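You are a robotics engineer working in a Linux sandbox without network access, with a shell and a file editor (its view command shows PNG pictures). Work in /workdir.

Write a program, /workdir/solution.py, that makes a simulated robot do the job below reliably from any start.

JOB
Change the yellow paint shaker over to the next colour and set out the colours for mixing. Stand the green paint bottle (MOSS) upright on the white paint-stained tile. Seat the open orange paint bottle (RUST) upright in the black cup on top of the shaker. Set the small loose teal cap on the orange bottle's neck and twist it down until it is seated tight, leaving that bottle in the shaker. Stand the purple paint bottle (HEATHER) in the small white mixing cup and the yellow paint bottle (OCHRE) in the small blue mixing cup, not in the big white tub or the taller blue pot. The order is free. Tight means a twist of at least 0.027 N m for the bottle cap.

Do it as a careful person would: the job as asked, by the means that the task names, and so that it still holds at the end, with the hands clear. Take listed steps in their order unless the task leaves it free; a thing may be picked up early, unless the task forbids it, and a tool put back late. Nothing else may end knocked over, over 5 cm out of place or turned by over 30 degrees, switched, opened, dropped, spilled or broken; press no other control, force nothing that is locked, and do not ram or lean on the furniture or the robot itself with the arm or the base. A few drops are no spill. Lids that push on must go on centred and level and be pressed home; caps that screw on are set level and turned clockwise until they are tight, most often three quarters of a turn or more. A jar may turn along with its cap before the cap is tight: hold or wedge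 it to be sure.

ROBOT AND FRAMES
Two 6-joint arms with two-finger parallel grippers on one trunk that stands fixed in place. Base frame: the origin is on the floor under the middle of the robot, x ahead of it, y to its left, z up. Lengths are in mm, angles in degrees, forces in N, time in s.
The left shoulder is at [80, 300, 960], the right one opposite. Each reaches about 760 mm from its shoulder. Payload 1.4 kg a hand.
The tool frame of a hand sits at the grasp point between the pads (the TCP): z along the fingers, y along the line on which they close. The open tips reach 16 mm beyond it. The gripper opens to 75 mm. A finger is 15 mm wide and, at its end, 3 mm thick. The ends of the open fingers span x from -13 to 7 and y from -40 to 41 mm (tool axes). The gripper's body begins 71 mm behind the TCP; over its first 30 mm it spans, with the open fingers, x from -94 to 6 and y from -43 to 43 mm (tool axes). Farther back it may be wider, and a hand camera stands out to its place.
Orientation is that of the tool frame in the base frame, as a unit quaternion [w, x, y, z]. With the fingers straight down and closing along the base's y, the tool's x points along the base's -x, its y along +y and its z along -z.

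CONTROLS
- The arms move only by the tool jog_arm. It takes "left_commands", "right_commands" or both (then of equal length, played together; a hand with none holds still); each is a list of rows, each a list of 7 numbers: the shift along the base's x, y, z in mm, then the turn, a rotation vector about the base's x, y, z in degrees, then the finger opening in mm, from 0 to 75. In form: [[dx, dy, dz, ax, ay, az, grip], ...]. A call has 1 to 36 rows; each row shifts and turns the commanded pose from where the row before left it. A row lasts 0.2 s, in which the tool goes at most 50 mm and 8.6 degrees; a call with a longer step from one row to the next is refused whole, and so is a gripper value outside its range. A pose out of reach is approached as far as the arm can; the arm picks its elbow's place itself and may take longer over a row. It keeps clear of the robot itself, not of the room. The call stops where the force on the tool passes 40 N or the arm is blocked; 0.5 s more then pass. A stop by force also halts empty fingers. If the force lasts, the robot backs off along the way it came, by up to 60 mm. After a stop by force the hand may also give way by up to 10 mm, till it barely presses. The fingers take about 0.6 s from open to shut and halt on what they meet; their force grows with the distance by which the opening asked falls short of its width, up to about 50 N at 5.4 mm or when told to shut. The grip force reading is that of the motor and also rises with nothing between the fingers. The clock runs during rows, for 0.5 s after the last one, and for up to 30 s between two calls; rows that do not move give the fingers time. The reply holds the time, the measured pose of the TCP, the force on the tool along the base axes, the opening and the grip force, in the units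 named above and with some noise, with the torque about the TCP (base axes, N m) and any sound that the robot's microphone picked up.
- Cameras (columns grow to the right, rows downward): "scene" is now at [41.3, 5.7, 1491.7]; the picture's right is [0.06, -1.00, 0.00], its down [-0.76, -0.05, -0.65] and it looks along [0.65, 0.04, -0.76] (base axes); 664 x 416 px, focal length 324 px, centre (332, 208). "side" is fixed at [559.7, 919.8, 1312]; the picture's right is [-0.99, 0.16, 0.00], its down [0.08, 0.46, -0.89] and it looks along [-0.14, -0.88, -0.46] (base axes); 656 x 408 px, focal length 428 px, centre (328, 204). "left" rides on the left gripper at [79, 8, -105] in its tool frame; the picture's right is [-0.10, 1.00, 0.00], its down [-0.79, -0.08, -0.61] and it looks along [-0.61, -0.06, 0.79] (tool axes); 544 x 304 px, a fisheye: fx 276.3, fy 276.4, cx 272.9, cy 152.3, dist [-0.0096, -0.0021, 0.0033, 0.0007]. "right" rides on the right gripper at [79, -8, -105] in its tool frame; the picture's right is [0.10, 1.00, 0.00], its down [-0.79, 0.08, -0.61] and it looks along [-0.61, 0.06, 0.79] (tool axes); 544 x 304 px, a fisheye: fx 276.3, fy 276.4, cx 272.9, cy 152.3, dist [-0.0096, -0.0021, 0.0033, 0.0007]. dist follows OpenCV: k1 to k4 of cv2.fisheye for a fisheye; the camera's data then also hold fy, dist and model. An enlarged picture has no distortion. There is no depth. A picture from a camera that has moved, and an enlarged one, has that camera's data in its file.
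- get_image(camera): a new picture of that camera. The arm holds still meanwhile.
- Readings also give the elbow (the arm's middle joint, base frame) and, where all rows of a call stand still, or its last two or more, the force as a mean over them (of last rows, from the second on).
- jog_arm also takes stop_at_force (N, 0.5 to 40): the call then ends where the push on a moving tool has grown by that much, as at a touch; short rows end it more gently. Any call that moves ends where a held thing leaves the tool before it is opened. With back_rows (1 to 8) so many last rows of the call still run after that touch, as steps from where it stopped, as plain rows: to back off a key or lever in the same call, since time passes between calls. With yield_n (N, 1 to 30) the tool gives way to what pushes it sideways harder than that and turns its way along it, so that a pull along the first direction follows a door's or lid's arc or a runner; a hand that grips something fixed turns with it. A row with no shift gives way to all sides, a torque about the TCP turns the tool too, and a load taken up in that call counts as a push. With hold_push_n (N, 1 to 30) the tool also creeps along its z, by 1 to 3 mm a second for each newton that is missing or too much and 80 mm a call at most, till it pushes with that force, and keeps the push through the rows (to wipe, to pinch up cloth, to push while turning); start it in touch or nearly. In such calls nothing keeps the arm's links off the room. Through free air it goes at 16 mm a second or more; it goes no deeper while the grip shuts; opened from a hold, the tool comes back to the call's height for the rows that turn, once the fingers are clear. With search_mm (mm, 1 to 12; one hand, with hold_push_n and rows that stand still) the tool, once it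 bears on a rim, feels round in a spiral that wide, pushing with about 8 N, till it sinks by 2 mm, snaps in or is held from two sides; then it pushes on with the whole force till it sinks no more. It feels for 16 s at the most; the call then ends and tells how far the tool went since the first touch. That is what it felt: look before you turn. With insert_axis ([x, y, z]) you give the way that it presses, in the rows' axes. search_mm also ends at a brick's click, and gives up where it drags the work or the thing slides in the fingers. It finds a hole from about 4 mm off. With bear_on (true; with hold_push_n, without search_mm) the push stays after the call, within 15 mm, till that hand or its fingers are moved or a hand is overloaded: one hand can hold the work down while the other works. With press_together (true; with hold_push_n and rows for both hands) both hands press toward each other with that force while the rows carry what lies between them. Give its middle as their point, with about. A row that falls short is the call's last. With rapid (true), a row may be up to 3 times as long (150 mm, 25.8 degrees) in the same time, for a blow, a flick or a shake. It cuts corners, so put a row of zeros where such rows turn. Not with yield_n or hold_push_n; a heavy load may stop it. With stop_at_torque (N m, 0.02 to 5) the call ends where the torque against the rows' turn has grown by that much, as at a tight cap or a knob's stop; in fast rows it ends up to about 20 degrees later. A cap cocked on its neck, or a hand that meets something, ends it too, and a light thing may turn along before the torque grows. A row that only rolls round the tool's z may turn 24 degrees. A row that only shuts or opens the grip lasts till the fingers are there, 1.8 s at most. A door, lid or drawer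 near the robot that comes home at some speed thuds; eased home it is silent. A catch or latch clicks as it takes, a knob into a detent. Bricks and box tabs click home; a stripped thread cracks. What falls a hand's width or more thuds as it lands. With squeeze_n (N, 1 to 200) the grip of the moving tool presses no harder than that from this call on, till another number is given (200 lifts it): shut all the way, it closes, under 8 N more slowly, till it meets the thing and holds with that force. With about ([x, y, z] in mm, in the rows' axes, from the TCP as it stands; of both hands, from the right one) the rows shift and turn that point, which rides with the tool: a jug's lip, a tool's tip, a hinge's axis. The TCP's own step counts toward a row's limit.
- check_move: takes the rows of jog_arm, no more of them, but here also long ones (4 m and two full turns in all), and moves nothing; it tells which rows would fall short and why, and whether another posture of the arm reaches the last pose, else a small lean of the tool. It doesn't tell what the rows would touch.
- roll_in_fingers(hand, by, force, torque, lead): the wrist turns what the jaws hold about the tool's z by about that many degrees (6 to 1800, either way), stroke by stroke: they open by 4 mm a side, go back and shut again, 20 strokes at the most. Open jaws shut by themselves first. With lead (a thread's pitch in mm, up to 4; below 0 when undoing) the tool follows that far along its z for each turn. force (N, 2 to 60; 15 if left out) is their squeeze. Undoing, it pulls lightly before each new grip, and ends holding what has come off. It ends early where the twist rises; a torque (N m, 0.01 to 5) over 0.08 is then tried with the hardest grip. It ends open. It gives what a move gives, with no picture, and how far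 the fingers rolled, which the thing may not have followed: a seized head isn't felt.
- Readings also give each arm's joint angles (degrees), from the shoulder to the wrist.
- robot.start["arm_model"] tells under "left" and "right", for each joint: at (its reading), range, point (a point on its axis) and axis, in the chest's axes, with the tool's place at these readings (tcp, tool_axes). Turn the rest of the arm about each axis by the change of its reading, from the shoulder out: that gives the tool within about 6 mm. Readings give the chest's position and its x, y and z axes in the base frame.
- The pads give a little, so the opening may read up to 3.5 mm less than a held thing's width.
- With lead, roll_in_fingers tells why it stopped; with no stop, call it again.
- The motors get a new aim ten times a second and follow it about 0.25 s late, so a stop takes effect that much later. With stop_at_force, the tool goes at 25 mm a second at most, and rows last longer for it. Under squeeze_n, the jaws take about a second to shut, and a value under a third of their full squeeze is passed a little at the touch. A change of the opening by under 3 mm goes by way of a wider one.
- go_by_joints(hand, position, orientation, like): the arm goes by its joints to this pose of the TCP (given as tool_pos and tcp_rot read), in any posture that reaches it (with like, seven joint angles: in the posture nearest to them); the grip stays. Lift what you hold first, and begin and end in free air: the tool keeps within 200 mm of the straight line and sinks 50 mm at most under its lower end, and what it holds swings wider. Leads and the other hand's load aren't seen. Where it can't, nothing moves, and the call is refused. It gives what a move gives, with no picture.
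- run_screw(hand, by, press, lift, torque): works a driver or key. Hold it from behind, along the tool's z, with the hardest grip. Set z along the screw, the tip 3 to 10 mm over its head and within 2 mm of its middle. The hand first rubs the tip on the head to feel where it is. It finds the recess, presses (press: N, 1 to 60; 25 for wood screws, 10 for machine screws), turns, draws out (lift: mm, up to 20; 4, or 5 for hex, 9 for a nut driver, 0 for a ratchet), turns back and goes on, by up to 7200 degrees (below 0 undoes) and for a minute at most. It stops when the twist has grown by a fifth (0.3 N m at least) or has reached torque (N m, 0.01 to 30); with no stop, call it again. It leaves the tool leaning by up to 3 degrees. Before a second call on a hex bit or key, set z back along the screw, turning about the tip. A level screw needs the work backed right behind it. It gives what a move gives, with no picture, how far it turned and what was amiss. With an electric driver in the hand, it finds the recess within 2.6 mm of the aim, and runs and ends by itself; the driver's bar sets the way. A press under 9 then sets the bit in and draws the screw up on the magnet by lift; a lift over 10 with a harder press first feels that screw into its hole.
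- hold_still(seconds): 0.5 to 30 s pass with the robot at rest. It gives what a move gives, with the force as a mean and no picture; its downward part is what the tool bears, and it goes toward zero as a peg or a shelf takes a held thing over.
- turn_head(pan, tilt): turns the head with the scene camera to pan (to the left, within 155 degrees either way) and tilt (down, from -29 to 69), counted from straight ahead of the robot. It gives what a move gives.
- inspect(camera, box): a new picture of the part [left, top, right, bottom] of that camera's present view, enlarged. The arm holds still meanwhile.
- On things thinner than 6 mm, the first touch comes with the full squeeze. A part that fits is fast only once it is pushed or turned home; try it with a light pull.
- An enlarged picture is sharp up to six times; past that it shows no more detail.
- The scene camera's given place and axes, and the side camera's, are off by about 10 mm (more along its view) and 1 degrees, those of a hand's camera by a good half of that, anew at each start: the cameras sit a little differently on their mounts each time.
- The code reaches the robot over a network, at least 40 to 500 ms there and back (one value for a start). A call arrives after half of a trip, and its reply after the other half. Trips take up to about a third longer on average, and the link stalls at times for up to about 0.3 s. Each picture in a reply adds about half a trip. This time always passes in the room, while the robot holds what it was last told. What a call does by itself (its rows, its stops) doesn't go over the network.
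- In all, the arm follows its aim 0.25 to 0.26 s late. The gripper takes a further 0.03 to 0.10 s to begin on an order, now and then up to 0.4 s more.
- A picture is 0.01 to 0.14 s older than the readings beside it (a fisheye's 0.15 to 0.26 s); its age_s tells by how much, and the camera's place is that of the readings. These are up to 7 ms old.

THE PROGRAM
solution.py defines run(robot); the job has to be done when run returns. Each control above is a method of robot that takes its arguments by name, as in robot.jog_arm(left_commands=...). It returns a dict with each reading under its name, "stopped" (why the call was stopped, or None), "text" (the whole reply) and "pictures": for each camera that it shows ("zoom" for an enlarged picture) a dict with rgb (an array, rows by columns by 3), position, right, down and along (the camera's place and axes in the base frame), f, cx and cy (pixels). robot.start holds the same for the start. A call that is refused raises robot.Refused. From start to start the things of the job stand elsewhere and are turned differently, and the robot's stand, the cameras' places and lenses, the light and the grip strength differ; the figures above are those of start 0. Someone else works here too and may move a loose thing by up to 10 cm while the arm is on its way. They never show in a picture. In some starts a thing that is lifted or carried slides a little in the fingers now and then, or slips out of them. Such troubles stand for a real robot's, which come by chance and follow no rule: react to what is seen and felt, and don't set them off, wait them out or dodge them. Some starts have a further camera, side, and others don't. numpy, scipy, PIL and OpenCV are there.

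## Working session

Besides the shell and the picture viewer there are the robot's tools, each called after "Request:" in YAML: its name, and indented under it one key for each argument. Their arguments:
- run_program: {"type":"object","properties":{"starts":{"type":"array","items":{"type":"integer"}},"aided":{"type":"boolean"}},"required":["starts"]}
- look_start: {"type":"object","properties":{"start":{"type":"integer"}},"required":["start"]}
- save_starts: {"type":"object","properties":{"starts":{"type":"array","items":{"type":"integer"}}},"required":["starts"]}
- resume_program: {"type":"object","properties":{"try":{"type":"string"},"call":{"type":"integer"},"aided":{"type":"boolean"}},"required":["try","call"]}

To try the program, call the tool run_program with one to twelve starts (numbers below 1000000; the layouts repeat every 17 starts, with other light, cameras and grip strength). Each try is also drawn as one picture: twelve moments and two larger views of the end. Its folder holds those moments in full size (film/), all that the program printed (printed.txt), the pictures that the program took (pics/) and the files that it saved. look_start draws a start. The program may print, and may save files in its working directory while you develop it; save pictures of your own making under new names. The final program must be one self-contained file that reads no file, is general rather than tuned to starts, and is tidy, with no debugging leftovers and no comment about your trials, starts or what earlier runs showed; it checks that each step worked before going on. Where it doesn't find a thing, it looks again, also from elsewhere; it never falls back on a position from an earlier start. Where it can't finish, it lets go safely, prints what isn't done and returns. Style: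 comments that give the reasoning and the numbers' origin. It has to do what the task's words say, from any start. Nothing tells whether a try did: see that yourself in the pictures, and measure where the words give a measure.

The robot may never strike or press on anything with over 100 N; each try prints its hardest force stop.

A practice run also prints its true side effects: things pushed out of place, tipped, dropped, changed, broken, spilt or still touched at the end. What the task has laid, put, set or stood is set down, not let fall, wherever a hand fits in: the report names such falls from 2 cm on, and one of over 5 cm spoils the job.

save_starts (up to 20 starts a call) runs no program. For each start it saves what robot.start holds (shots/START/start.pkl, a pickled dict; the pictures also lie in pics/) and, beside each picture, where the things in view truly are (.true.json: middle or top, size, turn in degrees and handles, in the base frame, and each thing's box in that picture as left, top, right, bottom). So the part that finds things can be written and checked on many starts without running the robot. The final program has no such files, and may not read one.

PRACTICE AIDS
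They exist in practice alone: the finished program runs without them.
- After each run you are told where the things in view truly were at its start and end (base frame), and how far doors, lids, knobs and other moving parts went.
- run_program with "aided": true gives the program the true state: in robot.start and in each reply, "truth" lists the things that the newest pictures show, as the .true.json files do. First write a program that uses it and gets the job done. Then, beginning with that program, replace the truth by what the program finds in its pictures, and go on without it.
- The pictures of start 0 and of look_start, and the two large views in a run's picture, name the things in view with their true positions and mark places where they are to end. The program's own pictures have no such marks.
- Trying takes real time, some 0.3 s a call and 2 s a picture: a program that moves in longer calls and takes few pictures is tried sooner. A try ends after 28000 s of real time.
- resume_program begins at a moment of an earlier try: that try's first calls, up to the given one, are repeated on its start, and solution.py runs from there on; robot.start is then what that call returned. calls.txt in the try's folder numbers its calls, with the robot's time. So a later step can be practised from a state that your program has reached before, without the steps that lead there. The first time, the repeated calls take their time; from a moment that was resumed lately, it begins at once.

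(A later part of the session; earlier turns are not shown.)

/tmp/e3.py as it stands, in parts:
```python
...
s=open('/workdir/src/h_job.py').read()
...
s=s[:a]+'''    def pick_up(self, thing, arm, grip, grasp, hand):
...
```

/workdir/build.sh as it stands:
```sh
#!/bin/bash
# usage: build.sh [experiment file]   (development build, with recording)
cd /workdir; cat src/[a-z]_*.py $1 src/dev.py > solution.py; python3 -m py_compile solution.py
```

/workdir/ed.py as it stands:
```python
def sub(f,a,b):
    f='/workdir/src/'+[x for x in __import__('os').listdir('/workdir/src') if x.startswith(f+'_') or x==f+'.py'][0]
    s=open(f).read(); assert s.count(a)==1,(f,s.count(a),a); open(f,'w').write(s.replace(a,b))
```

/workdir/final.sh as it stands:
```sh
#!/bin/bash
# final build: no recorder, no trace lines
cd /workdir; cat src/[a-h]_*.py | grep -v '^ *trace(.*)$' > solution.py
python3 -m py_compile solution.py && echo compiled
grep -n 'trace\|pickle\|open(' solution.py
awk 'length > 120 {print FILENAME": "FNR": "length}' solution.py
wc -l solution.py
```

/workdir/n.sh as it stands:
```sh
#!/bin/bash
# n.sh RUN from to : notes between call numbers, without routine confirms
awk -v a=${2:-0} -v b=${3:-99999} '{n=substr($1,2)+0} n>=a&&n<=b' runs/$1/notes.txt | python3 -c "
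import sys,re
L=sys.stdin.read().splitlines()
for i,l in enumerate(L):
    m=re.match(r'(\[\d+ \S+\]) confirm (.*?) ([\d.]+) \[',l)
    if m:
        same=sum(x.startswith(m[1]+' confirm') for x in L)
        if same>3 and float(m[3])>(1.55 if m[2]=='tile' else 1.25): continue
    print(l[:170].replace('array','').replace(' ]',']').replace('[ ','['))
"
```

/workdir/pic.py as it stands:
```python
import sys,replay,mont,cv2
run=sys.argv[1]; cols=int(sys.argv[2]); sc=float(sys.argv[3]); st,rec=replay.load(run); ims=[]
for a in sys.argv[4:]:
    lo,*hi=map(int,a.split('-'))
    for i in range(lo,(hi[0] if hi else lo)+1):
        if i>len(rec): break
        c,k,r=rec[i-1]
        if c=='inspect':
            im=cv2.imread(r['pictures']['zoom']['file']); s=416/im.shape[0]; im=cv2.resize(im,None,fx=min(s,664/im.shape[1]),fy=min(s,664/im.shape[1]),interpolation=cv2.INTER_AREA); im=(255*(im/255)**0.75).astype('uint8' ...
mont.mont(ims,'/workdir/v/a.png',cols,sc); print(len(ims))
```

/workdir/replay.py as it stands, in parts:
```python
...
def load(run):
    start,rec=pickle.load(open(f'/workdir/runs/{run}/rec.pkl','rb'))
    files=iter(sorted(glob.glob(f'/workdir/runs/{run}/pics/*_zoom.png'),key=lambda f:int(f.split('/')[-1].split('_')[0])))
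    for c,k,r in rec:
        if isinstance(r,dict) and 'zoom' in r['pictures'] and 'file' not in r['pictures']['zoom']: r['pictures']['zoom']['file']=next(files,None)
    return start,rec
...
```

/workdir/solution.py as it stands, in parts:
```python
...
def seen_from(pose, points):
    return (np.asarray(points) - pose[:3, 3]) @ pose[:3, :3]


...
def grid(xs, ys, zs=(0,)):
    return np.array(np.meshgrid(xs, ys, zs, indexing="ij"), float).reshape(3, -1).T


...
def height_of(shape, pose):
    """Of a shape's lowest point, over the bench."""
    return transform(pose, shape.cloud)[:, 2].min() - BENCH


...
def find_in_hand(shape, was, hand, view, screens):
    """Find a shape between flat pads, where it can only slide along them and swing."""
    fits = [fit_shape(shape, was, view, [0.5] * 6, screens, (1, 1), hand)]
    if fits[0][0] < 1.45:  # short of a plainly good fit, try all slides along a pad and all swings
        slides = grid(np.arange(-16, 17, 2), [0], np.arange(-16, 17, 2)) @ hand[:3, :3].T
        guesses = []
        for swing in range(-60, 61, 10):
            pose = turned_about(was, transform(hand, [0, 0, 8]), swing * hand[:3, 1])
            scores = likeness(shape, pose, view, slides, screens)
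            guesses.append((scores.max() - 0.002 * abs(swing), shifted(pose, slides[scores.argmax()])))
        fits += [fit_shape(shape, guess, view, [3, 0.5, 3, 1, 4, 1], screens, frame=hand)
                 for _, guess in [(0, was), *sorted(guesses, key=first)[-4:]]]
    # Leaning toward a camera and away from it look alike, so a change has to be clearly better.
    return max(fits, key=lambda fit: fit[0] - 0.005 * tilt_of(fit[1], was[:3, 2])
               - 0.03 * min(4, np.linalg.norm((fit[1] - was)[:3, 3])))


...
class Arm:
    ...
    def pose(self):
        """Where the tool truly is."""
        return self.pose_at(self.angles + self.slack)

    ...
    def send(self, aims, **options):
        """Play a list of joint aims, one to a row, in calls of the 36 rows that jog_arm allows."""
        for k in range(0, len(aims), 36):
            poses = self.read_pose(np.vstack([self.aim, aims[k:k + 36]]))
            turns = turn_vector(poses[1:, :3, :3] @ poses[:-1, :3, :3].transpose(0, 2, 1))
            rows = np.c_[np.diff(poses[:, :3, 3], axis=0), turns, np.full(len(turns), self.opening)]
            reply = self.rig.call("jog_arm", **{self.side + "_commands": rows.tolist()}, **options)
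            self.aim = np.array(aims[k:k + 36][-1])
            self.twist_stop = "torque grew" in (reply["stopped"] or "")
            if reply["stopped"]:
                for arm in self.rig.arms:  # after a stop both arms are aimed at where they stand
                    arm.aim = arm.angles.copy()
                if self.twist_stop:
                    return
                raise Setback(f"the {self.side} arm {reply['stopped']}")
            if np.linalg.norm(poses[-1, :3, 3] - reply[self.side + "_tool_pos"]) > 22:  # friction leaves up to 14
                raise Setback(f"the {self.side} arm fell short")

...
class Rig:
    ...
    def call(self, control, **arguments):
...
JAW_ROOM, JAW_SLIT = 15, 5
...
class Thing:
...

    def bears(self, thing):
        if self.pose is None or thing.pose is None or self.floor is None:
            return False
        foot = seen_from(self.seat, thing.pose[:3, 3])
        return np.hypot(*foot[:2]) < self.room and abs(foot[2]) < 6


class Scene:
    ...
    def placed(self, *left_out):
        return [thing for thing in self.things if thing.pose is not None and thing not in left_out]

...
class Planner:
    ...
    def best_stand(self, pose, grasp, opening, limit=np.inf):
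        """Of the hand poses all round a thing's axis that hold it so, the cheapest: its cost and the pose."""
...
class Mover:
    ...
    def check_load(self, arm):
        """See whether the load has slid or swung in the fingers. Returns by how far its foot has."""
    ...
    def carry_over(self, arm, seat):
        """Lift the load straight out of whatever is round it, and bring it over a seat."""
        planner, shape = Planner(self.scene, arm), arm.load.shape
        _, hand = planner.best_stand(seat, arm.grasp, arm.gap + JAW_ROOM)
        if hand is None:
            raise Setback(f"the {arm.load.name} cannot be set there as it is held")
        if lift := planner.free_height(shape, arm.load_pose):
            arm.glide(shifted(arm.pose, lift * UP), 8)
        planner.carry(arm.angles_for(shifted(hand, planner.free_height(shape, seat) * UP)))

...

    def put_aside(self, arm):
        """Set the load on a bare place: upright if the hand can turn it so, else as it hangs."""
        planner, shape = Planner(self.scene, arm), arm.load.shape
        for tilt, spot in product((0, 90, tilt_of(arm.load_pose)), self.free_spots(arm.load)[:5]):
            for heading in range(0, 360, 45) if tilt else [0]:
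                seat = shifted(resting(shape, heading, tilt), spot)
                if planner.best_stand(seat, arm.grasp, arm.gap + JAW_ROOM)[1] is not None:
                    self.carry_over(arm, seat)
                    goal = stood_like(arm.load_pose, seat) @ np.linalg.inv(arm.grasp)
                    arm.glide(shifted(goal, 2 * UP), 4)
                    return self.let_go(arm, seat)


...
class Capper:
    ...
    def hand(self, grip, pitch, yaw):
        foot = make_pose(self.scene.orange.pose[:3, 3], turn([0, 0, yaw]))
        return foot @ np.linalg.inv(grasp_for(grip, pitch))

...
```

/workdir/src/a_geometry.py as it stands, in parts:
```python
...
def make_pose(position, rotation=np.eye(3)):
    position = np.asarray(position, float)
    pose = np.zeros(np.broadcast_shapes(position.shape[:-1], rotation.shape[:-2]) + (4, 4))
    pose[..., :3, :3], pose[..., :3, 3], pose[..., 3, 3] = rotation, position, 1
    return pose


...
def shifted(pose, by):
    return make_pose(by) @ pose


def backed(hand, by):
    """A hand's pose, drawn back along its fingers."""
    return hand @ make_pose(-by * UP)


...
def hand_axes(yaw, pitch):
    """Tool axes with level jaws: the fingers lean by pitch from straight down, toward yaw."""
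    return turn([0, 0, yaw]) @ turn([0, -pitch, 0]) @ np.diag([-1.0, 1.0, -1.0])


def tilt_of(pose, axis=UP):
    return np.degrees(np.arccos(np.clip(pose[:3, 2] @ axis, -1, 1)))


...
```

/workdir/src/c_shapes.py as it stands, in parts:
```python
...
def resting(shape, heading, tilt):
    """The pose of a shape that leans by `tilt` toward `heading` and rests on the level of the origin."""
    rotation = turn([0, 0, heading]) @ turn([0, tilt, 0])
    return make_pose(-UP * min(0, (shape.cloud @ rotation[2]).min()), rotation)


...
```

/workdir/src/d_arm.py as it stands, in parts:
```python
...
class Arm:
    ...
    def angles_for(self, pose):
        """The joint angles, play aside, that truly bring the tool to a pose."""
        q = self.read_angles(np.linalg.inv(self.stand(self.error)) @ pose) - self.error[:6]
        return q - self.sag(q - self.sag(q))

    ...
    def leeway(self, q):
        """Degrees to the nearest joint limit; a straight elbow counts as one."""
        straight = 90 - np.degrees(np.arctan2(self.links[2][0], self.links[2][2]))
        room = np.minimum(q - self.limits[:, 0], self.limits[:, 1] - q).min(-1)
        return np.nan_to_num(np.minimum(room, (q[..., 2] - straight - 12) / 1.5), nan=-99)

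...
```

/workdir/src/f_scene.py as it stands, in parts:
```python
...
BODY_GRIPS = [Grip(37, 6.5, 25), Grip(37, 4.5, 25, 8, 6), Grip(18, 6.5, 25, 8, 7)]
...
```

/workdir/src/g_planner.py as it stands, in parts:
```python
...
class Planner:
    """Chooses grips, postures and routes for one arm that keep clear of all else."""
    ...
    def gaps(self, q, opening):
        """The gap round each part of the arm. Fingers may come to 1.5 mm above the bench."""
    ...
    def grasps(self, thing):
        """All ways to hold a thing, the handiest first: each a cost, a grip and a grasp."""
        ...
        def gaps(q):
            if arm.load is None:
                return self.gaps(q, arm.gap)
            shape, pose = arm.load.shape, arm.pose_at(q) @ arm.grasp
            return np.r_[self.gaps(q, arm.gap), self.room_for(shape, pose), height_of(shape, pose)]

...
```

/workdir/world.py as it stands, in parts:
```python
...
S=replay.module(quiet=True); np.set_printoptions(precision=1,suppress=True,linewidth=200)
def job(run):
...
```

```bash
cd /workdir && python3 - <<'EOF'
from ed import sub
sub('f', '''    def bears(self, thing):
        if self.pose is None or thing.pose is None or self.floor is None:
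            return False
        foot = seen_from(self.seat, thing.pose[:3, 3])
        return np.hypot(*foot[:2]) < self.room and abs(foot[2]) < 6
''', '''    def would_bear(self, pose):
        if self.pose is None or self.floor is None:
            return False
        foot = seen_from(self.seat, pose[:3, 3])
        return np.hypot(*foot[:2]) < self.room and abs(foot[2]) < 6

    def bears(self, thing):
        return thing.pose is not None and self.would_bear(thing.pose)
''')
sub('c', '''        slides = grid(np.arange(-16, 17, 2), [0], np.arange(-16, 17, 2)) @ hand[:3, :3].T
''', '''        slides = np.vstack([grid(np.arange(-16, 17, 2), [0], np.arange(-16, 17, 2)) @ hand[:3, :3].T,
                            np.outer(np.arange(18, shape.height / 2, 2), -was[:3, 2])])  # or down to a bottle's cap
''')
sub('h', '''        _, hand = planner.best_stand(seat, arm.grasp, arm.gap + JAW_ROOM)
''', '''        _, hand = planner.best_stand(seat, arm.grasp, arm.gap + JAW_SLIT)
''')
sub('h', '''        for arm in self.rig.arms:
            with suppress(Exception):
                if arm.load is not None and arm.gap > 5:
                    self.put_aside(arm)
''', '''        self.rig.call("hold_still", seconds=1.0)  # jaws that have lost their load take so long to shut
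        for arm in self.rig.arms:
            with suppress(Exception):
                if self.carries(arm):
                    self.put_aside(arm)
''')
sub('h', '''    def put_aside(self, arm):
''', '''    def carries(self, arm):
        """Whether the load hangs in the hand. Jaws that lose a bottle may shut on its cap as it stands below."""
        if arm.load is None or arm.gap < 5:
            return False
        with suppress(Setback):
            if self.check_load(arm) > 10:
                return (height_of(arm.load.shape, arm.load_pose) > 4
                        and not any(holder.would_bear(arm.load_pose) for holder in self.scene.placed()))
        return True

    def put_aside(self, arm):
''')
EOF
./final.sh; python3 lint.py; ./build.sh; cp solution.py old/sol_023.py; cat exp_drop.py
```

```text
compiled
1958 solution.py
unused def run 1950
unused local hides eye
unused local face eye

# dev experiment: open the jaws in mid-carry
import os as _os
_rng = np.random.default_rng(int(_os.urandom(3).hex(), 16))
_todo = set(DROP) if 'DROP' in globals() else {_rng.choice(["green", "orange", "cap", "cap"]), _rng.choice(["purple", "yellow"])}
_carry = Planner.carry
def _drop_carry(self, end):
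    arm = self.arm; name = arm.load.name.split()[0]
    if name not in _todo: return _carry(self, end)
    _todo.discard(name); call = arm.rig.call
    def hacked(control, **k):
        key = arm.side + '_commands'
        if key not in k: return call(control, **k)
        rows = k[key]; n = int(_rng.integers(0, max(1, len(rows) - 4))); rows = rows[:n + 3]
        for r in rows[n:]: r[6] = 45
        arm.rig.call = call; trace("DROPPING", name, n, len(k[key])); print("dropped", name, n, "of", len(k[key]))
        call(control, **{key: rows}); 
        P = arm.read_pose(arm.aim)
        for r in rows: P = make_pose(P[:3, 3] + r[:3], turn(r[3:6]) @ P[:3, :3])
        arm.aim = arm.read_angles(P); arm.set_jaws(0) if height_of(arm.load.shape, arm.load_pose) > 50 else None; arm.load = None
        raise Setback("the held thing left the tool")
    arm.rig.call = hacked
    _carry(self, end)
Planner.carry = _drop_carry
def _skip(self): self.tight = True
Capper.tighten = _skip
```

Request:
run_program:
  starts: [33,9001,9002,9003,9004,9005,9006,9007]
  aided: true

```text
start 33: the program ran to its end; ended at 523 s after 293 calls; force stops 0; side effects: none; picture: runs/023_start33/film.png
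truly, at the start (base frame, mm): paint bottle middle [470.0, 200.0, 900.0], turned -90.0 degrees; palette tile middle [421.0, 466.0, 803.0], turned -148.0 degrees; paint bottle middle [526.0, 318.0, 834.0], turned 21.0 degrees; paint shaker cup top [470.0, 200.0, 866.0], turned -90.0 degrees; paint bottle middle [430.0, -350.0, 834.0], turned -90.0 degrees; mixing cup middle [503.0, -343.0, 821.0], turned 69.0 degrees; paint bottle middle [430.0, -210.0, 834.0], turned -90.0 degrees; mixing cup middle [587.0, -293.0, 821.0], turned 20.0 degrees; bottle cap middle [430.0, -350.0, 863.0], turned -90.0 degrees; bottle cap middle [430.0, -210.0, 863.0], turned -90.0 degrees; bottle cap middle [410.0, 300.0, 811.0], turned -90.0 degrees; bottle cap middle [470.0, 200.0, 929.0], turned -90.0 degrees; shaker cup middle [470.0, 200.0, 865.0], slid to -0.0 (shut 0.0, open 4.0); paint shaker middle [470.0, 200.0, 828.0], turned -90.0 degrees; craft stick middle [810.0, -300.0, 801.0], turned -2.0 degrees; craft stick middle [814.0, -323.0, 801.0], turned 2.0 degrees
truly, at the end (base frame, mm): paint bottle middle [420.0, 466.0, 841.0], turned -59.0 degrees; palette tile middle [421.0, 466.0, 803.0], turned -148.0 degrees; paint bottle middle [468.0, 202.0, 900.0], turned 11.0 degrees; paint shaker cup top [470.0, 200.0, 866.0], turned -90.0 degrees; paint bottle middle [501.0, -344.0, 838.0], turned -90.0 degrees; mixing cup middle [503.0, -343.0, 821.0], turned 69.0 degrees; paint bottle middle [584.0, -294.0, 838.0], turned -99.0 degrees; mixing cup middle [587.0, -293.0, 821.0], turned 20.0 degrees; bottle cap middle [420.0, 466.0, 870.0], turned -59.0 degrees
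truly, parts that move: shaker cup slides from 0 (shut) to 4 (open) mm: -0 at the start, -0 to 0.1 on the way, -0 at the end; second bench drawer unit drawer slides from 0 (shut) to 475 (open) mm: 0 at the start, 0 to 0 on the way, 0 at the end
The cap turned by 367 degrees and then held against 0.08 N m.
The job is done.

start 9001: the program ran to its end; ended at 557 s after 309 calls; force stops 0; side effects: none; picture: runs/023_start9001/film.png
truly, at the start (base frame, mm): paint bottle middle [520.0, 150.0, 900.0], turned -90.0 degrees; palette tile middle [438.0, 414.0, 803.0], turned -79.0 degrees; paint bottle middle [449.0, 292.0, 834.0], turned -121.0 degrees; paint shaker cup top [520.0, 150.0, 866.0], turned -90.0 degrees; paint bottle middle [480.0, -400.0, 834.0], turned -90.0 degrees; mixing cup middle [566.0, -353.0, 821.0], turned -3.0 degrees; paint bottle middle [480.0, -260.0, 834.0], turned -90.0 degrees; mixing cup middle [516.0, -194.0, 821.0], turned -83.0 degrees; bottle cap middle [480.0, -260.0, 863.0], turned -90.0 degrees; bottle cap middle [460.0, 250.0, 811.0], turned -90.0 degrees; bottle cap middle [520.0, 150.0, 929.0], turned -90.0 degrees; bottle cap middle [480.0, -400.0, 863.0], turned -90.0 degrees; shaker cup middle [520.0, 150.0, 865.0], slid to -0.0 (shut 0.0, open 4.0); paint shaker middle [520.0, 150.0, 828.0], turned -90.0 degrees
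truly, at the end (base frame, mm): paint bottle middle [436.0, 414.0, 841.0], turned -49.0 degrees; palette tile middle [438.0, 414.0, 803.0], turned -79.0 degrees; paint bottle middle [517.0, 151.0, 900.0], turned -139.0 degrees; paint shaker cup top [519.0, 150.0, 866.0], turned -90.0 degrees; paint bottle middle [567.0, -352.0, 838.0], turned -90.0 degrees; mixing cup middle [567.0, -353.0, 821.0], turned -3.0 degrees; paint bottle middle [513.0, -194.0, 838.0], turned -90.0 degrees; mixing cup middle [516.0, -194.0, 821.0], turned -83.0 degrees; bottle cap middle [436.0, 414.0, 870.0], turned -49.0 degrees
truly, parts that move: shaker cup slides from 0 (shut) to 4 (open) mm: -0 at the start, -0 to 0.6 on the way, -0 at the end; second bench drawer unit drawer slides from 0 (shut) to 475 (open) mm: 0 at the start, 0 to 0 on the way, 0 at the end
The cap turned by 362 degrees and then held against 0.08 N m.
The job is done.

start 9002: the program ran to its end; ended at 503 s after 304 calls; force stops 0; side effects: none; picture: runs/023_start9002/film.png
truly, at the start (base frame, mm): paint bottle middle [520.0, 200.0, 900.0], turned -90.0 degrees; palette tile middle [477.0, 501.0, 803.0], turned -24.0 degrees; paint bottle middle [545.0, 284.0, 834.0], turned 160.0 degrees; paint shaker cup top [520.0, 200.0, 866.0], turned -90.0 degrees; paint bottle middle [480.0, -350.0, 834.0], turned -90.0 degrees; mixing cup middle [471.0, -272.0, 821.0], turned -163.0 degrees; paint bottle middle [480.0, -210.0, 834.0], turned -90.0 degrees; mixing cup middle [586.0, -45.0, 821.0], turned 17.0 degrees; bottle cap middle [480.0, -350.0, 863.0], turned -90.0 degrees; bottle cap middle [480.0, -210.0, 863.0], turned -90.0 degrees; bottle cap middle [460.0, 300.0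, 811.0], turned -90.0 degrees; bottle cap middle [520.0, 200.0, 929.0], turned -90.0 degrees; top bench drawer unit drawer middle [643.0, -80.0, 623.0], slid to 0.0 (shut 0.0, open 475.0); shaker cup middle [520.0, 200.0, 865.0], slid to -0.0 (shut 0.0, open 4.0); paint shaker middle [520.0, 200.0, 828.0], turned -90.0 degrees
truly, at the end (base frame, mm): paint bottle middle [474.0, 500.0, 841.0], turned -54.0 degrees; palette tile middle [477.0, 501.0, 803.0], turned -24.0 degrees; paint bottle middle [519.0, 203.0, 900.0], turned 171.0 degrees; paint shaker cup top [520.0, 200.0, 866.0], turned -90.0 degrees; paint bottle middle [468.0, -273.0, 838.0], turned -90.0 degrees; mixing cup middle [470.0, -272.0, 821.0], turned -163.0 degrees; paint bottle middle [582.0, -47.0, 838.0], turned -150.0 degrees; mixing cup middle [585.0, -45.0, 821.0], turned 17.0 degrees; bottle cap middle [474.0, 500.0, 870.0], turned -54.0 degrees
truly, parts that move: top bench drawer unit drawer slides from 0 (shut) to 475 (open) mm: 0 at the start, 0 to 0 on the way, 0 at the end; shaker cup slides from 0 (shut) to 4 (open) mm: -0 at the start, -0 to 0.1 on the way, -0 at the end; second bench drawer unit drawer slides from 0 (shut) to 475 (open) mm: 0 at the start, 0 to 0 on the way, 0 at the end
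The cap turned by 361 degrees and then held against 0.08 N m.
The job is done.

start 9003: the program ran to its end; ended at 549 s after 304 calls; force stops 0; side effects: none; picture: runs/023_start9003/film.png
truly, at the start (base frame, mm): paint bottle middle [520.0, 150.0, 900.0], turned -90.0 degrees; palette tile middle [492.0, 457.0, 803.0], turned 174.0 degrees; paint bottle middle [552.0, 249.0, 834.0], turned 155.0 degrees; paint shaker cup top [520.0, 150.0, 866.0], turned -90.0 degrees; paint bottle middle [480.0, -400.0, 834.0], turned -90.0 degrees; mixing cup middle [572.0, -365.0, 821.0], turned -1.0 degrees; paint bottle middle [480.0, -260.0, 834.0], turned -90.0 degrees; mixing cup middle [628.0, -267.0, 821.0], turned -59.0 degrees; bottle cap middle [460.0, 250.0, 811.0], turned -90.0 degrees; bottle cap middle [520.0, 150.0, 929.0], turned -90.0 degrees; shaker cup middle [520.0, 150.0, 865.0], slid to -0.0 (shut 0.0, open 4.0); bottle cap middle [480.0, -260.0, 863.0], turned -90.0 degrees; paint shaker middle [520.0, 150.0, 828.0], turned -90.0 degrees; bottle cap middle [480.0, -400.0, 863.0], turned -90.0 degrees
truly, at the end (base frame, mm): paint bottle middle [490.0, 458.0, 841.0], turned -45.0 degrees; palette tile middle [492.0, 457.0, 803.0], turned 174.0 degrees; paint bottle middle [518.0, 151.0, 900.0], turned 146.0 degrees; paint shaker cup top [520.0, 150.0, 866.0], turned -90.0 degrees; paint bottle middle [568.0, -366.0, 838.0], turned -90.0 degrees; mixing cup middle [572.0, -365.0, 821.0], turned -1.0 degrees; paint bottle middle [626.0, -268.0, 838.0], turned -100.0 degrees; mixing cup middle [628.0, -267.0, 821.0], turned -59.0 degrees; bottle cap middle [490.0, 458.0, 870.0], turned -45.0 degrees
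truly, parts that move: shaker cup slides from 0 (shut) to 4 (open) mm: -0 at the start, -0 to -0 on the way, -0 at the end; top bench drawer unit drawer slides from 0 (shut) to 475 (open) mm: 0 at the start, 0 to 0 on the way, 0 at the end; second bench drawer unit drawer slides from 0 (shut) to 475 (open) mm: 0 at the start, 0 to 0 on the way, 0 at the end
The cap turned by 368 degrees and then held against 0.08 N m.
The job is done.

start 9004: the program ran to its end; ended at 760 s after 349 calls; force stops 0; side effects: paint moss tipped; paint moss was dropped, not set down; picture: runs/023_start9004/film.png
truly, at the start (base frame, mm): paint bottle middle [520.0, 200.0, 900.0], turned -90.0 degrees; palette tile middle [483.0, 455.0, 803.0], turned -32.0 degrees; paint bottle middle [514.0, 319.0, 834.0], turned -161.0 degrees; paint shaker cup top [520.0, 200.0, 866.0], turned -90.0 degrees; paint bottle middle [480.0, -350.0, 834.0], turned -90.0 degrees; mixing cup middle [491.0, -278.0, 821.0], turned 112.0 degrees; paint bottle middle [480.0, -210.0, 834.0], turned -90.0 degrees; mixing cup middle [689.0, -130.0, 821.0], turned -59.0 degrees; bottle cap middle [480.0, -350.0, 863.0], turned -90.0 degrees; bottle cap middle [480.0, -210.0, 863.0], turned -90.0 degrees; bottle cap middle [460.0, 300.0, 811.0], turned -90.0 degrees; bottle cap middle [520.0, 200.0, 929.0], turned -90.0 degrees; top bench drawer unit drawer middle [643.0, -80.0, 623.0], slid to 0.0 (shut 0.0, open 475.0); shaker cup middle [520.0, 200.0, 865.0], slid to -0.0 (shut 0.0, open 4.0); paint shaker middle [520.0, 200.0, 828.0], turned -90.0 degrees
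truly, at the end (base frame, mm): paint bottle middle [661.0, 102.0, 813.0], turned 68.0 degrees; palette tile middle [483.0, 455.0, 803.0], turned -32.0 degrees; paint bottle middle [517.0, 202.0, 900.0], turned -172.0 degrees; paint shaker cup top [520.0, 200.0, 866.0], turned -90.0 degrees; paint bottle middle [489.0, -277.0, 838.0], turned -90.0 degrees; mixing cup middle [491.0, -278.0, 821.0], turned 112.0 degrees; paint bottle middle [686.0, -130.0, 838.0], turned -80.0 degrees; mixing cup middle [689.0, -130.0, 821.0], turned -59.0 degrees
truly, parts that move: top bench drawer unit drawer slides from 0 (shut) to 475 (open) mm: 0 at the start, 0 to 0 on the way, 0 at the end; shaker cup slides from 0 (shut) to 4 (open) mm: -0 at the start, -0 to -0 on the way, -0 at the end; second bench drawer unit drawer slides from 0 (shut) to 475 (open) mm: 0 at the start, 0 to 0 on the way, 0 at the end
Setback while trying to stand the green bottle on the tile: the left arm stopped in row 9 (left hand): the held thing left the tool; the commanded pose is now the measured one.
Setback while trying to stand the green bottle on the tile: no hand can take the green bottle from where it is to the tile.
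The cap turned by 366 degrees and then held against 0.08 N m.
Setback while trying to stand the green bottle on the tile: no hand can take the green bottle from where it is to the tile.
Setback while trying to stand the green bottle on the tile: no hand can take the green bottle from where it is to the tile.
Setback while trying to stand the green bottle on the tile: no hand can take the green bottle from where it is to the tile.
Setback while trying to stand the green bottle on the tile: no hand can take the green bottle from where it is to the tile.
Not done: stand the green bottle on the tile.

start 9005: the program ran to its end; ended at 538 s after 295 calls; force stops 0; side effects: none; picture: runs/023_start9005/film.png
truly, at the start (base frame, mm): paint bottle middle [520.0, 200.0, 900.0], turned -90.0 degrees; palette tile middle [501.0, 427.0, 803.0], turned 67.0 degrees; paint bottle middle [511.0, 282.0, 834.0], turned 50.0 degrees; paint shaker cup top [520.0, 200.0, 866.0], turned -90.0 degrees; paint bottle middle [480.0, -350.0, 834.0], turned -90.0 degrees; mixing cup middle [673.0, -385.0, 821.0], turned -107.0 degrees; paint bottle middle [480.0, -210.0, 834.0], turned -90.0 degrees; mixing cup middle [663.0, -184.0, 821.0], turned 48.0 degrees; bottle cap middle [480.0, -210.0, 863.0], turned -90.0 degrees; bottle cap middle [460.0, 300.0, 811.0], turned -90.0 degrees; bottle cap middle [480.0, -350.0, 863.0], turned -90.0 degrees; bottle cap middle [520.0, 200.0, 929.0], turned -90.0 degrees; shaker cup middle [520.0, 200.0, 865.0], slid to -0.0 (shut 0.0, open 4.0); paint shaker middle [520.0, 200.0, 828.0], turned -90.0 degrees
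truly, at the end (base frame, mm): paint bottle middle [499.0, 426.0, 841.0], turned -62.0 degrees; palette tile middle [501.0, 427.0, 803.0], turned 67.0 degrees; paint bottle middle [518.0, 202.0, 900.0], turned 101.0 degrees; paint shaker cup top [520.0, 200.0, 866.0], turned -90.0 degrees; paint bottle middle [673.0, -384.0, 838.0], turned -80.0 degrees; mixing cup middle [671.0, -386.0, 821.0], turned -107.0 degrees; paint bottle middle [659.0, -185.0, 838.0], turned -90.0 degrees; mixing cup middle [663.0, -184.0, 821.0], turned 48.0 degrees; bottle cap middle [499.0, 426.0, 870.0], turned -62.0 degrees
truly, parts that move: shaker cup slides from 0 (shut) to 4 (open) mm: -0 at the start, -0 to -0 on the way, -0 at the end; top bench drawer unit drawer slides from 0 (shut) to 475 (open) mm: 0 at the start, 0 to 0 on the way, 0 at the end; second bench drawer unit drawer slides from 0 (shut) to 475 (open) mm: 0 at the start, 0 to 0 on the way, 0 at the end
The cap turned by 362 degrees and then held against 0.08 N m.
The job is done.

start 9006: the program ran to its end; ended at 477 s after 302 calls; force stops 0; side effects: none; picture: runs/023_start9006/film.png
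truly, at the start (base frame, mm): paint bottle middle [520.0, 150.0, 900.0], turned -90.0 degrees; palette tile middle [460.0, 437.0, 803.0], turned 108.0 degrees; paint bottle middle [528.0, 284.0, 834.0], turned -140.0 degrees; paint shaker cup top [520.0, 150.0, 866.0], turned -90.0 degrees; paint bottle middle [480.0, -400.0, 834.0], turned -90.0 degrees; mixing cup middle [630.0, -341.0, 821.0], turned -100.0 degrees; paint bottle middle [480.0, -260.0, 834.0], turned -90.0 degrees; mixing cup middle [557.0, -265.0, 821.0], turned 148.0 degrees; bottle cap middle [480.0, -260.0, 863.0], turned -90.0 degrees; bottle cap middle [460.0, 250.0, 811.0], turned -90.0 degrees; bottle cap middle [480.0, -400.0, 863.0], turned -90.0 degrees; shaker cup middle [520.0, 150.0, 865.0], slid to -0.0 (shut 0.0, open 4.0); bottle cap middle [520.0, 150.0, 929.0], turned -90.0 degrees; paint shaker middle [520.0, 150.0, 828.0], turned -90.0 degrees; left-hand brick wing wall middle [695.0, 376.0, 806.0], turned -87.0 degrees; right-hand brick wing wall middle [690.0, 446.0, 806.0], turned -93.0 degrees
truly, at the end (base frame, mm): paint bottle middle [460.0, 438.0, 841.0], turned -53.0 degrees; palette tile middle [460.0, 437.0, 803.0], turned 108.0 degrees; paint bottle middle [519.0, 153.0, 900.0], turned -159.0 degrees; paint shaker cup top [520.0, 150.0, 866.0], turned -90.0 degrees; paint bottle middle [630.0, -338.0, 838.0], turned -90.0 degrees; mixing cup middle [630.0, -341.0, 821.0], turned -100.0 degrees; paint bottle middle [556.0, -265.0, 838.0], turned -90.0 degrees; mixing cup middle [557.0, -265.0, 821.0], turned 148.0 degrees; bottle cap middle [460.0, 438.0, 870.0], turned -53.0 degrees
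truly, parts that move: shaker cup slides from 0 (shut) to 4 (open) mm: -0 at the start, -0 to 0.2 on the way, -0 at the end; second bench drawer unit drawer slides from 0 (shut) to 475 (open) mm: 0 at the start, 0 to 0 on the way, 0 at the end
The cap turned by 357 degrees and then held against 0.08 N m.
The job is done.

start 9007: the program ran to its end; ended at 586 s after 286 calls; force stops 0; side effects: none; picture: runs/023_start9007/film.png
truly, at the start (base frame, mm): paint bottle middle [520.0, 150.0, 900.0], turned -90.0 degrees; palette tile middle [517.0, 366.0, 803.0], turned 120.0 degrees; paint bottle middle [569.0, 254.0, 834.0], turned 133.0 degrees; paint shaker cup top [520.0, 150.0, 866.0], turned -90.0 degrees; paint bottle middle [480.0, -400.0, 834.0], turned -90.0 degrees; mixing cup middle [591.0, -466.0, 821.0], turned -94.0 degrees; paint bottle middle [480.0, -260.0, 834.0], turned -90.0 degrees; mixing cup middle [564.0, -138.0, 821.0], turned 95.0 degrees; bottle cap middle [480.0, -260.0, 863.0], turned -90.0 degrees; bottle cap middle [460.0, 250.0, 811.0], turned -90.0 degrees; bottle cap middle [520.0, 150.0, 929.0], turned -90.0 degrees; bottle cap middle [480.0, -400.0, 863.0], turned -90.0 degrees; shaker cup middle [520.0, 150.0, 865.0], slid to -0.0 (shut 0.0, open 4.0); paint shaker middle [520.0, 150.0, 828.0], turned -90.0 degrees
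truly, at the end (base frame, mm): paint bottle middle [515.0, 366.0, 841.0], turned -60.0 degrees; palette tile middle [517.0, 366.0, 803.0], turned 120.0 degrees; paint bottle middle [518.0, 152.0, 900.0], turned 124.0 degrees; paint shaker cup top [520.0, 150.0, 866.0], turned -90.0 degrees; paint bottle middle [587.0, -466.0, 838.0], turned -91.0 degrees; mixing cup middle [591.0, -466.0, 821.0], turned -94.0 degrees; paint bottle middle [562.0, -141.0, 838.0], turned -81.0 degrees; mixing cup middle [564.0, -138.0, 821.0], turned 95.0 degrees
truly, parts that move: shaker cup slides from 0 (shut) to 4 (open) mm: -0 at the start, -0 to 0.3 on the way, -0 at the end; top bench drawer unit drawer slides from 0 (shut) to 475 (open) mm: 0 at the start, 0 to 0 on the way, 0 at the end; second bench drawer unit drawer slides from 0 (shut) to 475 (open) mm: 0 at the start, 0 to 0 on the way, 0 at the end
The cap turned by 363 degrees and then held against 0.08 N m.
The job is done.
```

```bash
cd /workdir && ./n.sh 023_start9004 55 95 | awk '!(/plan green bottle inf/ && n++>3)' | head -50; python3 pic.py 023_start9004 3 0.6 68-76; cat t_lie.py; cat world.py
```

```text
[57 122s] gripped green bottle [0.55 -0.23 0.02] 24.00
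[58 122s] in hand green bottle 1.56 [0.25 -0.03 -1.5] 0.47 24.00
[59 126s] STOPPED stopped in row 9 (left hand): the held thing left the tool; the commanded pose is now the measured one
[59 126s] SETBACK the left arm stopped in row 9 (left hand): the held thing left the tool; the commanded pose is now the measured one
[62 133s] travel left 0 0
[64 138s] TRUTH bottle[661,102,813]t90y68
[71 138s] seek green bottle [0.72 1.57 0.75 1.33 1.55 1.57] (([700.04, 101.2 , 812.54]), 90)
[71 138s] STEP stand the green bottle on the tile
[71 138s] plan green bottle inf None
[71 138s] plan green bottle 0.36 ('left', (37, 6.5, 25, 15, 0), 38, -40)
[71 138s] plan green bottle 0.33 ('left', (37, 6.5, 25, 15, 0), 38, -30)
[71 138s] plan green bottle 0.40 ('left', (37, 6.5, 25, 15, 0), 38, -40)
[71 138s] plan green bottle 0.27 ('left', (37, 6.5, 25, 15, 0), 38, -20)
[71 138s] plan green bottle inf None
[71 138s] plan green bottle inf None
[71 138s] plan green bottle inf None
[71 138s] plan green bottle 2.13 ('left', (37, 6.5, 25, 15, 0), 52, -90)
[71 138s] plan green bottle 4.26 ('right', (37, 6.5, 25, 15, 0), 45, 90)
[71 138s] plan green bottle 4.06 ('left', (37, 6.5, 25, 15, 0), 45, -45)
[71 138s] plan green bottle 2.71 ('left', (37, 6.5, 25, 15, 0), 52, 45)
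[71 138s] plan green bottle 12.40 ('right', (61, 6.5, 17.3, 10, 7), 67, 0)
[71 138s] plan green bottle 2.07 ('left', (37, 6.5, 25, 15, 0), 52, -90)
[71 138s] plan green bottle 4.43 ('right', (37, 6.5, 25, 15, 0), 45, 90)
[71 138s] plan green bottle 3.89 ('left', (37, 6.5, 25, 15, 0), 45, -45)
[71 138s] plan green bottle 2.70 ('left', (37, 6.5, 25, 15, 0), 52, 45)
[71 138s] plan green bottle 6.27 ('right', (37, 6.5, 25, 15, 0), 60, 0)
[71 138s] plan green bottle 2.36 ('left', (37, 6.5, 25, 15, 0), 52, -90)
[71 138s] plan green bottle 4.04 ('right', (37, 6.5, 25, 15, 0), 45, 90)
[71 138s] plan green bottle 4.12 ('left', (37, 6.5, 25, 15, 0), 45, -45)
[71 138s] plan green bottle 4.28 ('left', (37, 6.5, 25, 15, 0), 52, 45)
[71 138s] plan green bottle 2.02 ('left', (37, 6.5, 25, 15, 0), 52, -90)
[71 138s] plan green bottle 13.67 ('right', (61, 6.5, 17.3, 10, 7), 60, 90)
[71 138s] plan green bottle 3.82 ('left', (37, 6.5, 25, 15, 0), 45, -45)
[71 138s] plan green bottle 2.75 ('left', (37, 6.5, 25, 15, 0), 52, 45)
[71 138s] plan green bottle 5.39 ('right', (37, 6.5, 25, 15, 0), 60, 0)
[71 138s] SETBACK no hand can take the green bottle from where it is to the tile
[80 174s] STEP seat the orange bottle in the shaker
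[80 174s] plan orange bottle 0.42 ('left', (37, 6.5, 25, 15, 0), 38, 0)
[80 174s] travel left 0 0
[83 184s] TRUTH cap[635,112,813]t90y68
[83 184s] confirm orange bottle 1.31 [-0.16 -0.05 0.] 0.00 0.95 col 0.95
[84 184s] reg left [0.05 -0.86 0.69]
[84 184s] steer by orange bottle 1.45 [-0.26 0.12 -0.43] 0.79 1.00
[86 188s] reg left [-0.61 0.35 -0.4]
[86 188s] steer by orange bottle 1.48 [0.01 -0.03 0.04] 0.37 1.00
[91 198s] gripped orange bottle [0.01 -0.14 0.14] 24.00
[92 198s] in hand orange bottle 1.34 [0.35 -0.2 -0.81] 0.86 24.00
[93 202s] carry [[515, 327, 19], [517, 305, 22], [519, 284, 62], [521, 262, 92], [523, 241, 102], [524, 219, 102]]
[95 206s] TRUTH bottle[519,200,930]t1y-172
[95 206s] confirm shaker 1.75 [-0.01 -0.02 0.] 0.00 1.00 col 0.77
8
from world import *
import sys,time
rng=np.random.default_rng(int(sys.argv[1])); N=int(sys.argv[2]); names=sys.argv[3].split(',')
for r in sys.argv[4:]:
    J=job(r); s=J.scene; M=J.mover
    for t,h in ((s.green,s.tile),(s.orange,s.shaker),(s.cap,s.orange),(s.purple,s.white_cup),(s.yellow,s.blue_cup)):
        a,b=t.pose[:3,3].copy(),h.seat[:3,3]; out=[]
        for n in range(N*(t.name.split()[0] in names)):
            P=S.Planner(s,J.rig.left,t)
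            while True:
                p=a+rng.random()*(b-a)+rng.normal(0,45,3); p[2]=800; hd=rng.integers(360); pose=S.shifted(S.resting(t.shape,hd,90),p)
                room=P.room_for(t.shape,pose)
                if room>2 and s.well_inside(p[None])[0] and np.linalg.norm(p-s.shaker.pose[:3,3])>55: break
            t.pose=pose; t0=time.time(); path=''
            for k in range(4):
                if M.plan(t,t.pose,h.entry): path+='D'; break
                halt=next((x for x in M.halts(t,h) if M.plan(t,t.pose,x)),None)
                if halt is None: path+='FAIL'; break
                path+='U' if S.tilt_of(halt)<5 else 'L'; t.pose=halt
            out.append(f'{path}({p[0]:.0f},{p[1]:.0f},h{hd},r{room:.0f},{time.time()-t0:.0f}s)')
        if out: print(r[4:],t.name[:6],*out,flush=True)
        t.pose=h.seat
# a job frozen after its first look, for offline planning tests
import replay,pickle,os,types,numpy as np
S=replay.module(quiet=True); np.set_printoptions(precision=1,suppress=True,linewidth=200)
def job(run):
    f=f'/workdir/runs/{run}/world.pkl'; R=replay.Replay(run); J=S.Job(R); R.rec=R.rec if not os.path.exists(f) else []
    if not os.path.exists(f):
        for arm in J.rig.arms: J.rig.swing_aside(arm)
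        J.look(J.rig.calibrate())
        pickle.dump(([a.error for a in J.rig.arms],[t.pose for t in J.scene.things],J.scene.clutter,J.rig.bench_area,J.rig.whole_scene.eye),open(f,'wb'))
    E,P,J.scene.clutter,J.rig.bench_area,eye=pickle.load(open(f,'rb')); J.rig.whole_scene=types.SimpleNamespace(eye=eye)
    for a,e in zip(J.rig.arms,E): a.error=e; a.angles=J.rig.rest_angles(a)
    for t,p in zip(J.scene.things,P): t.pose=p
    return J
def loud(): S.trace=lambda *a:print(' '.join(' '.join((f'{x:.2f}' if isinstance(x,float) else str(x)).split()) for x in a))
```

View /workdir/v/a.png

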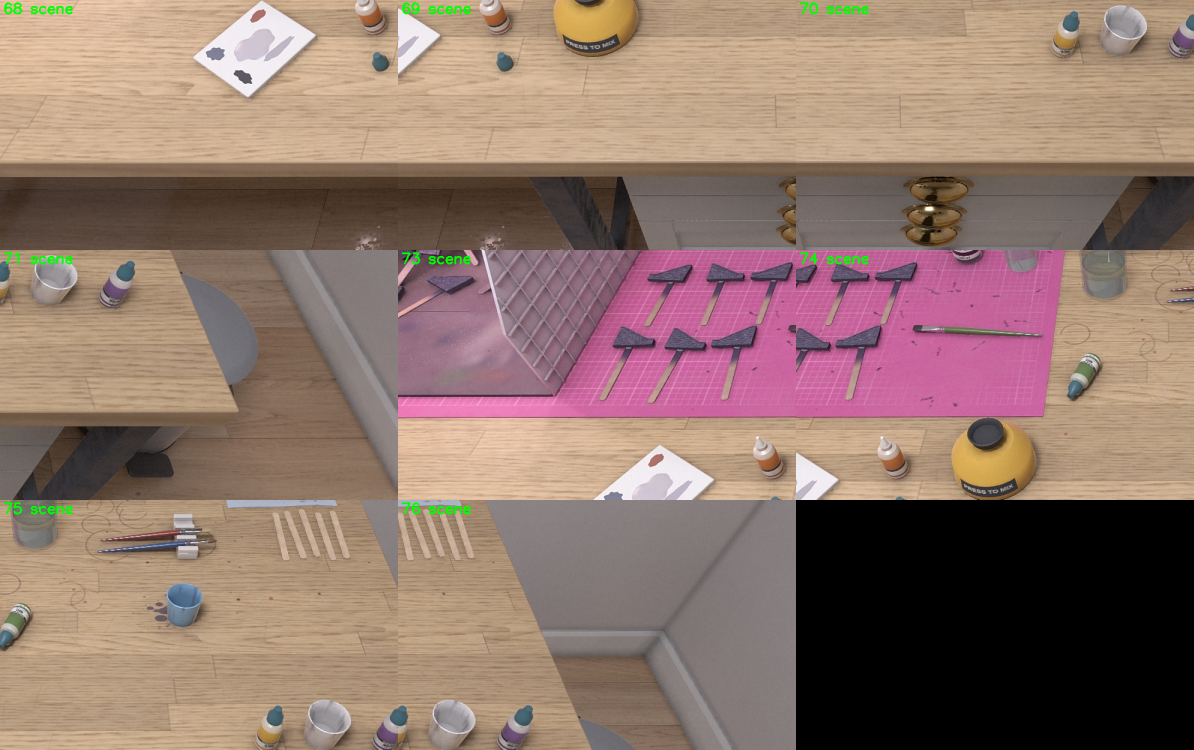

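```bash
cd /workdir && cat > t_why2.py <<'EOF'
from world import *
import sys
J=job('023_start9004'); s=J.scene; M=J.mover; t=s.green
print(J.rig.left.limits.T, s.shaker.pose[:3,3], [np.round(l) for l in J.rig.left.links])
t.pose=S.shifted(S.resting(t.shape,158,90),[700,101,800])
for arm in J.rig.arms:
    P=S.Planner(s,arm,t); out=[]
    for cost,grip,grasp in P.grasps(t):
        hands=t.pose@P.SPINS@np.linalg.inv(grasp)
        st=[S.backed(hands,b) for b in (0,30,60,90)]+[S.shifted(hands,z*S.UP) for z in (30,65)]
        q=arm.angles_for(np.vstack(st)).reshape(6,-1,6); lee=arm.leeway(q)
        for k in np.flatnonzero(lee[0]>1):
            g=[P.gaps(q[i,k],grip.width+grip.room) if lee[i,k]>-90 else np.zeros(8) for i in range(6)]
            if g[0].min()>2: out.append(f"{arm.side} {grip[:2]} p{180-S.tilt_of(grasp):.0f} lean{180-S.tilt_of(hands[k]):.0f} jawtilt{np.degrees(np.arcsin(hands[k,2,1])):.0f} lee {lee[:,k].round().astype(int)} gaps {[f'{x.min():.0f}/{x.argmin()}' for x in g]}".replace("'",""))
    print(len(out)); print(*out[::max(1,len(out)//14)],sep='\n')
EOF
time python3 t_why2.py
```

```text
[[-148.  -88.    2.  -88.    2. -118.]
 [ 173.  118.  175.   88.  178.  118.]] [525.2 208.3 800. ] [array([20., -0., 41.]), array([ -0.,   0., 264.]), array([245.,   0.,  60.]), array([  0.,   0., -74.]), array([0., 0., 0.]), array([ 44.,  -0., 166.])]
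0

0

real	0m21.760s
user	0m21.541s
sys	0m0.749s
```

```bash
cd /workdir && sed -i 's/if g\[0\].min()>2: out/if 1: out/' t_why2.py && cat >> t_why2.py <<'EOF'
for arm in J.rig.arms:
  for p in ([666,115,812],):
    d=np.array(p)-arm.shoulder; hd=np.degrees(np.arctan2(d[1],d[0])); print(arm.side,np.hypot(*d[:2]),hd,[(pt,round(float(arm.leeway(arm.angles_for(S.backed(S.make_pose(p,S.hand_axes(hd,pt)),9.5)))))) for pt in range(0,80,5)])
c=s.clutter; near=c[np.linalg.norm(c[:,:2]-[666,115],axis=1)<60]; print(len(near), near[:10])
print([(g[:2],round(180-S.tilt_of(x))) for _,g,x in P.grasps(t) if g is S.BODY_GRIPS[0]])
EOF
python3 t_why2.py
```

```text
[[-148.  -88.    2.  -88.    2. -118.]
 [ 173.  118.  175.   88.  178.  118.]] [525.2 208.3 800. ] [array([20., -0., 41.]), array([ -0.,   0., 264.]), array([245.,   0.,  60.]), array([  0.,   0., -74.]), array([0., 0., 0.]), array([ 44.,  -0., 166.])]
974
left (37, 6.5) p38 lean84 jawtilt80 lee [12 11 10  8 12 12] gaps [-39/6, -32/2, -29/2, -26/2, -36/6, -22/6]
left (37, 6.5) p7 lean94 jawtilt-60 lee [  8   2  -5 -11  11  14] gaps [-69/5, -71/5, -73/5, -75/5, -39/5, -25/6]
left (37, 6.5) p15 lean79 jawtilt-40 lee [38 34 30 26 42 45] gaps [-57/5, -51/5, -45/5, -39/5, -27/5, -6/5]
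left (37, 6.5) p38 lean72 jawtilt-60 lee [26 32 34 32 27 27] gaps [-15/5, -8/4, -15/5, 3/5, -16/5, -12/5]
left (37, 4.5) p52 lean98 jawtilt80 lee [  2  -3 -10 -18   3   4] gaps [-100/7, -107/7, -116/7, -129/7, -70/7, -36/7]
left (37, 4.5) p0 lean90 jawtilt0 lee [15  9  3 -3 18 23] gaps [-90/5, -90/5, -90/5, -90/5, -60/5, -25/5]
left (18, 6.5) p22 lean98 jawtilt-70 lee [  6   0  -7 -13   8  11] gaps [-62/5, -66/5, -70/5, -74/5, -32/5, -18/6]
left (61, 6.5) p15 lean93 jawtilt-80 lee [  3  -4 -10 -17   5   9] gaps [-36/2, -37/2, -39/2, -40/2, -31/3, -22/3]
left (61, 6.5) p67 lean90 jawtilt-90 lee [10  6  3 -1 10 10] gaps [-44/7, -41/7, -36/7, -40/6, -16/7, 15/0]
left (61, 6.5) p0 lean90 jawtilt-70 lee [  7   1  -6 -12   9   9] gaps [-60/2, -60/2, -60/2, -60/2, -39/6, -32/6]
left (37, 4.5) p45 lean97 jawtilt80 lee [11 10  9  6 11 11] gaps [-99/7, -99/7, -100/7, -102/7, -68/7, -34/7]
left (37, 4.5) p52 lean67 jawtilt60 lee [17 22 26 29 17 16] gaps [0/1, 15/2, 26/2, 38/2, 17/5, 30/5]
left (18, 6.5) p30 lean64 jawtilt-30 lee [31 38 43 48 31 30] gaps [-28/5, -15/5, -11/5, -12/5, -16/5, -5/5]
left (61, 6.5) p38 lean84 jawtilt-80 lee [30 27 24 21 30 30] gaps [-23/2, -39/6, -34/6, -14/2, -15/7, -13/5]
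left (61, 6.5) p60 lean73 jawtilt70 lee [14 17 18 19 14 14] gaps [-8/2, 0/1, 10/2, 19/2, 22/2, 40/0]
344
right (37, 6.5) p45 lean90 jawtilt-90 lee [ 8 21 28 23 13 16] gaps [-63/7, -57/7, -51/7, -45/7, -33/7, 1/2]
right (37, 6.5) p75 lean80 jawtilt-80 lee [22 22 22 21 22 22] gaps [-22/2, -17/2, -12/2, -7/2, 8/2, 40/0]
right (37, 6.5) p98 lean80 jawtilt-80 lee [11 17 16 15 14 16] gaps [-18/2, -12/2, -13/5, -6/5, 12/2, 40/0]
right (37, 6.5) p52 lean67 jawtilt60 lee [17 27 36 43 17 17] gaps [0/1, 0/1, 26/2, 38/2, 15/5, 29/5]
right (37, 4.5) p60 lean81 jawtilt-80 lee [21 23 23 23 23 23] gaps [-27/2, -22/2, -18/2, -13/2, 0/0, 23/2]
right (61, 6.5) p45 lean83 jawtilt-80 lee [16 24 25 25 19 21] gaps [-35/7, -29/2, -25/2, -22/2, -14/2, -7/0]
right (37, 4.5) p90 lean90 jawtilt-90 lee [14 23 28 24 18 21] gaps [-61/7, -56/7, -52/7, -47/7, -31/7, 3/7]
right (37, 4.5) p98 lean70 jawtilt-70 lee [ 8  8  6  4 10 10] gaps [-3/2, 7/2, 9/5, 8/7, 27/2, 40/0]
right (61, 6.5) p75 lean100 jawtilt-80 lee [17 17  9  2 22 25] gaps [-97/7, -95/7, -93/7, -91/7, -67/7, -33/7]
right (61, 6.5) p82 lean50 jawtilt-50 lee [6 6 5 4 6 5] gaps [0/0, 36/2, 40/0, 40/0, 40/0, 40/0]
right (37, 4.5) p52 lean90 jawtilt90 lee [19 28 23 16 22 25] gaps [-59/7, -52/7, -46/7, -39/7, -29/7, 5/7]
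right (37, 4.5) p60 lean73 jawtilt70 lee [18 29 37 41 20 20] gaps [-7/2, 0/1, 11/2, 20/2, 23/2, 40/0]
right (18, 6.5) p38 lean90 jawtilt90 lee [14 26 26 20 18 21] gaps [-60/7, -55/7, -49/7, -43/7, -31/7, 2/5]
right (61, 6.5) p45 lean83 jawtilt80 lee [27 33 31 26 29 30] gaps [-22/2, -18/2, -14/2, -11/2, -1/5, 8/5]
right (61, 6.5) p60 lean56 jawtilt50 lee [10 21 30 36  9  6] gaps [0/1, 34/2, 40/0, 40/0, 32/5, 40/0]
left 633.6095011913884 -16.976409864044914 [(0, -99), (5, -99), (10, -99), (15, -99), (20, -99), (25, -99), (30, -99), (35, -1), (40, 15), (45, 23), (50, 30), (55, 35), (60, 39), (65, 42), (70, 45), (75, 42)]
right 734.4800882256782 34.40406407056435 [(0, -99), (5, -99), (10, -99), (15, -99), (20, -99), (25, -99), (30, -99), (35, -99), (40, -99), (45, -99), (50, -99), (55, -99), (60, -99), (65, 5), (70, 13), (75, 17)]
0 []
[((37, 6.5), 38), ((37, 6.5), 30), ((37, 6.5), 45), ((37, 6.5), 22), ((37, 6.5), 52), ((37, 6.5), 15), ((37, 6.5), 60), ((37, 6.5), 7), ((37, 6.5), 67), ((37, 6.5), 0), ((37, 6.5), 75), ((37, 6.5), 7), ((37, 6.5), 82), ((37, 6.5), 15), ((37, 6.5), 90), ((37, 6.5), 22), ((37, 6.5), 98), ((37, 6.5), 30), ((37, 6.5), 105), ((37, 6.5), 38), ((37, 6.5), 112), ((37, 6.5), 45), ((37, 6.5), 120), ((37, 6.5), 52), ((37, 6.5), 128), ((37, 6.5), 60), ((37, 6.5), 135), ((37, 6.5), 67), ((37, 6.5), 142), ((37, 6.5), 75), ((37, 6.5), 150)]
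```

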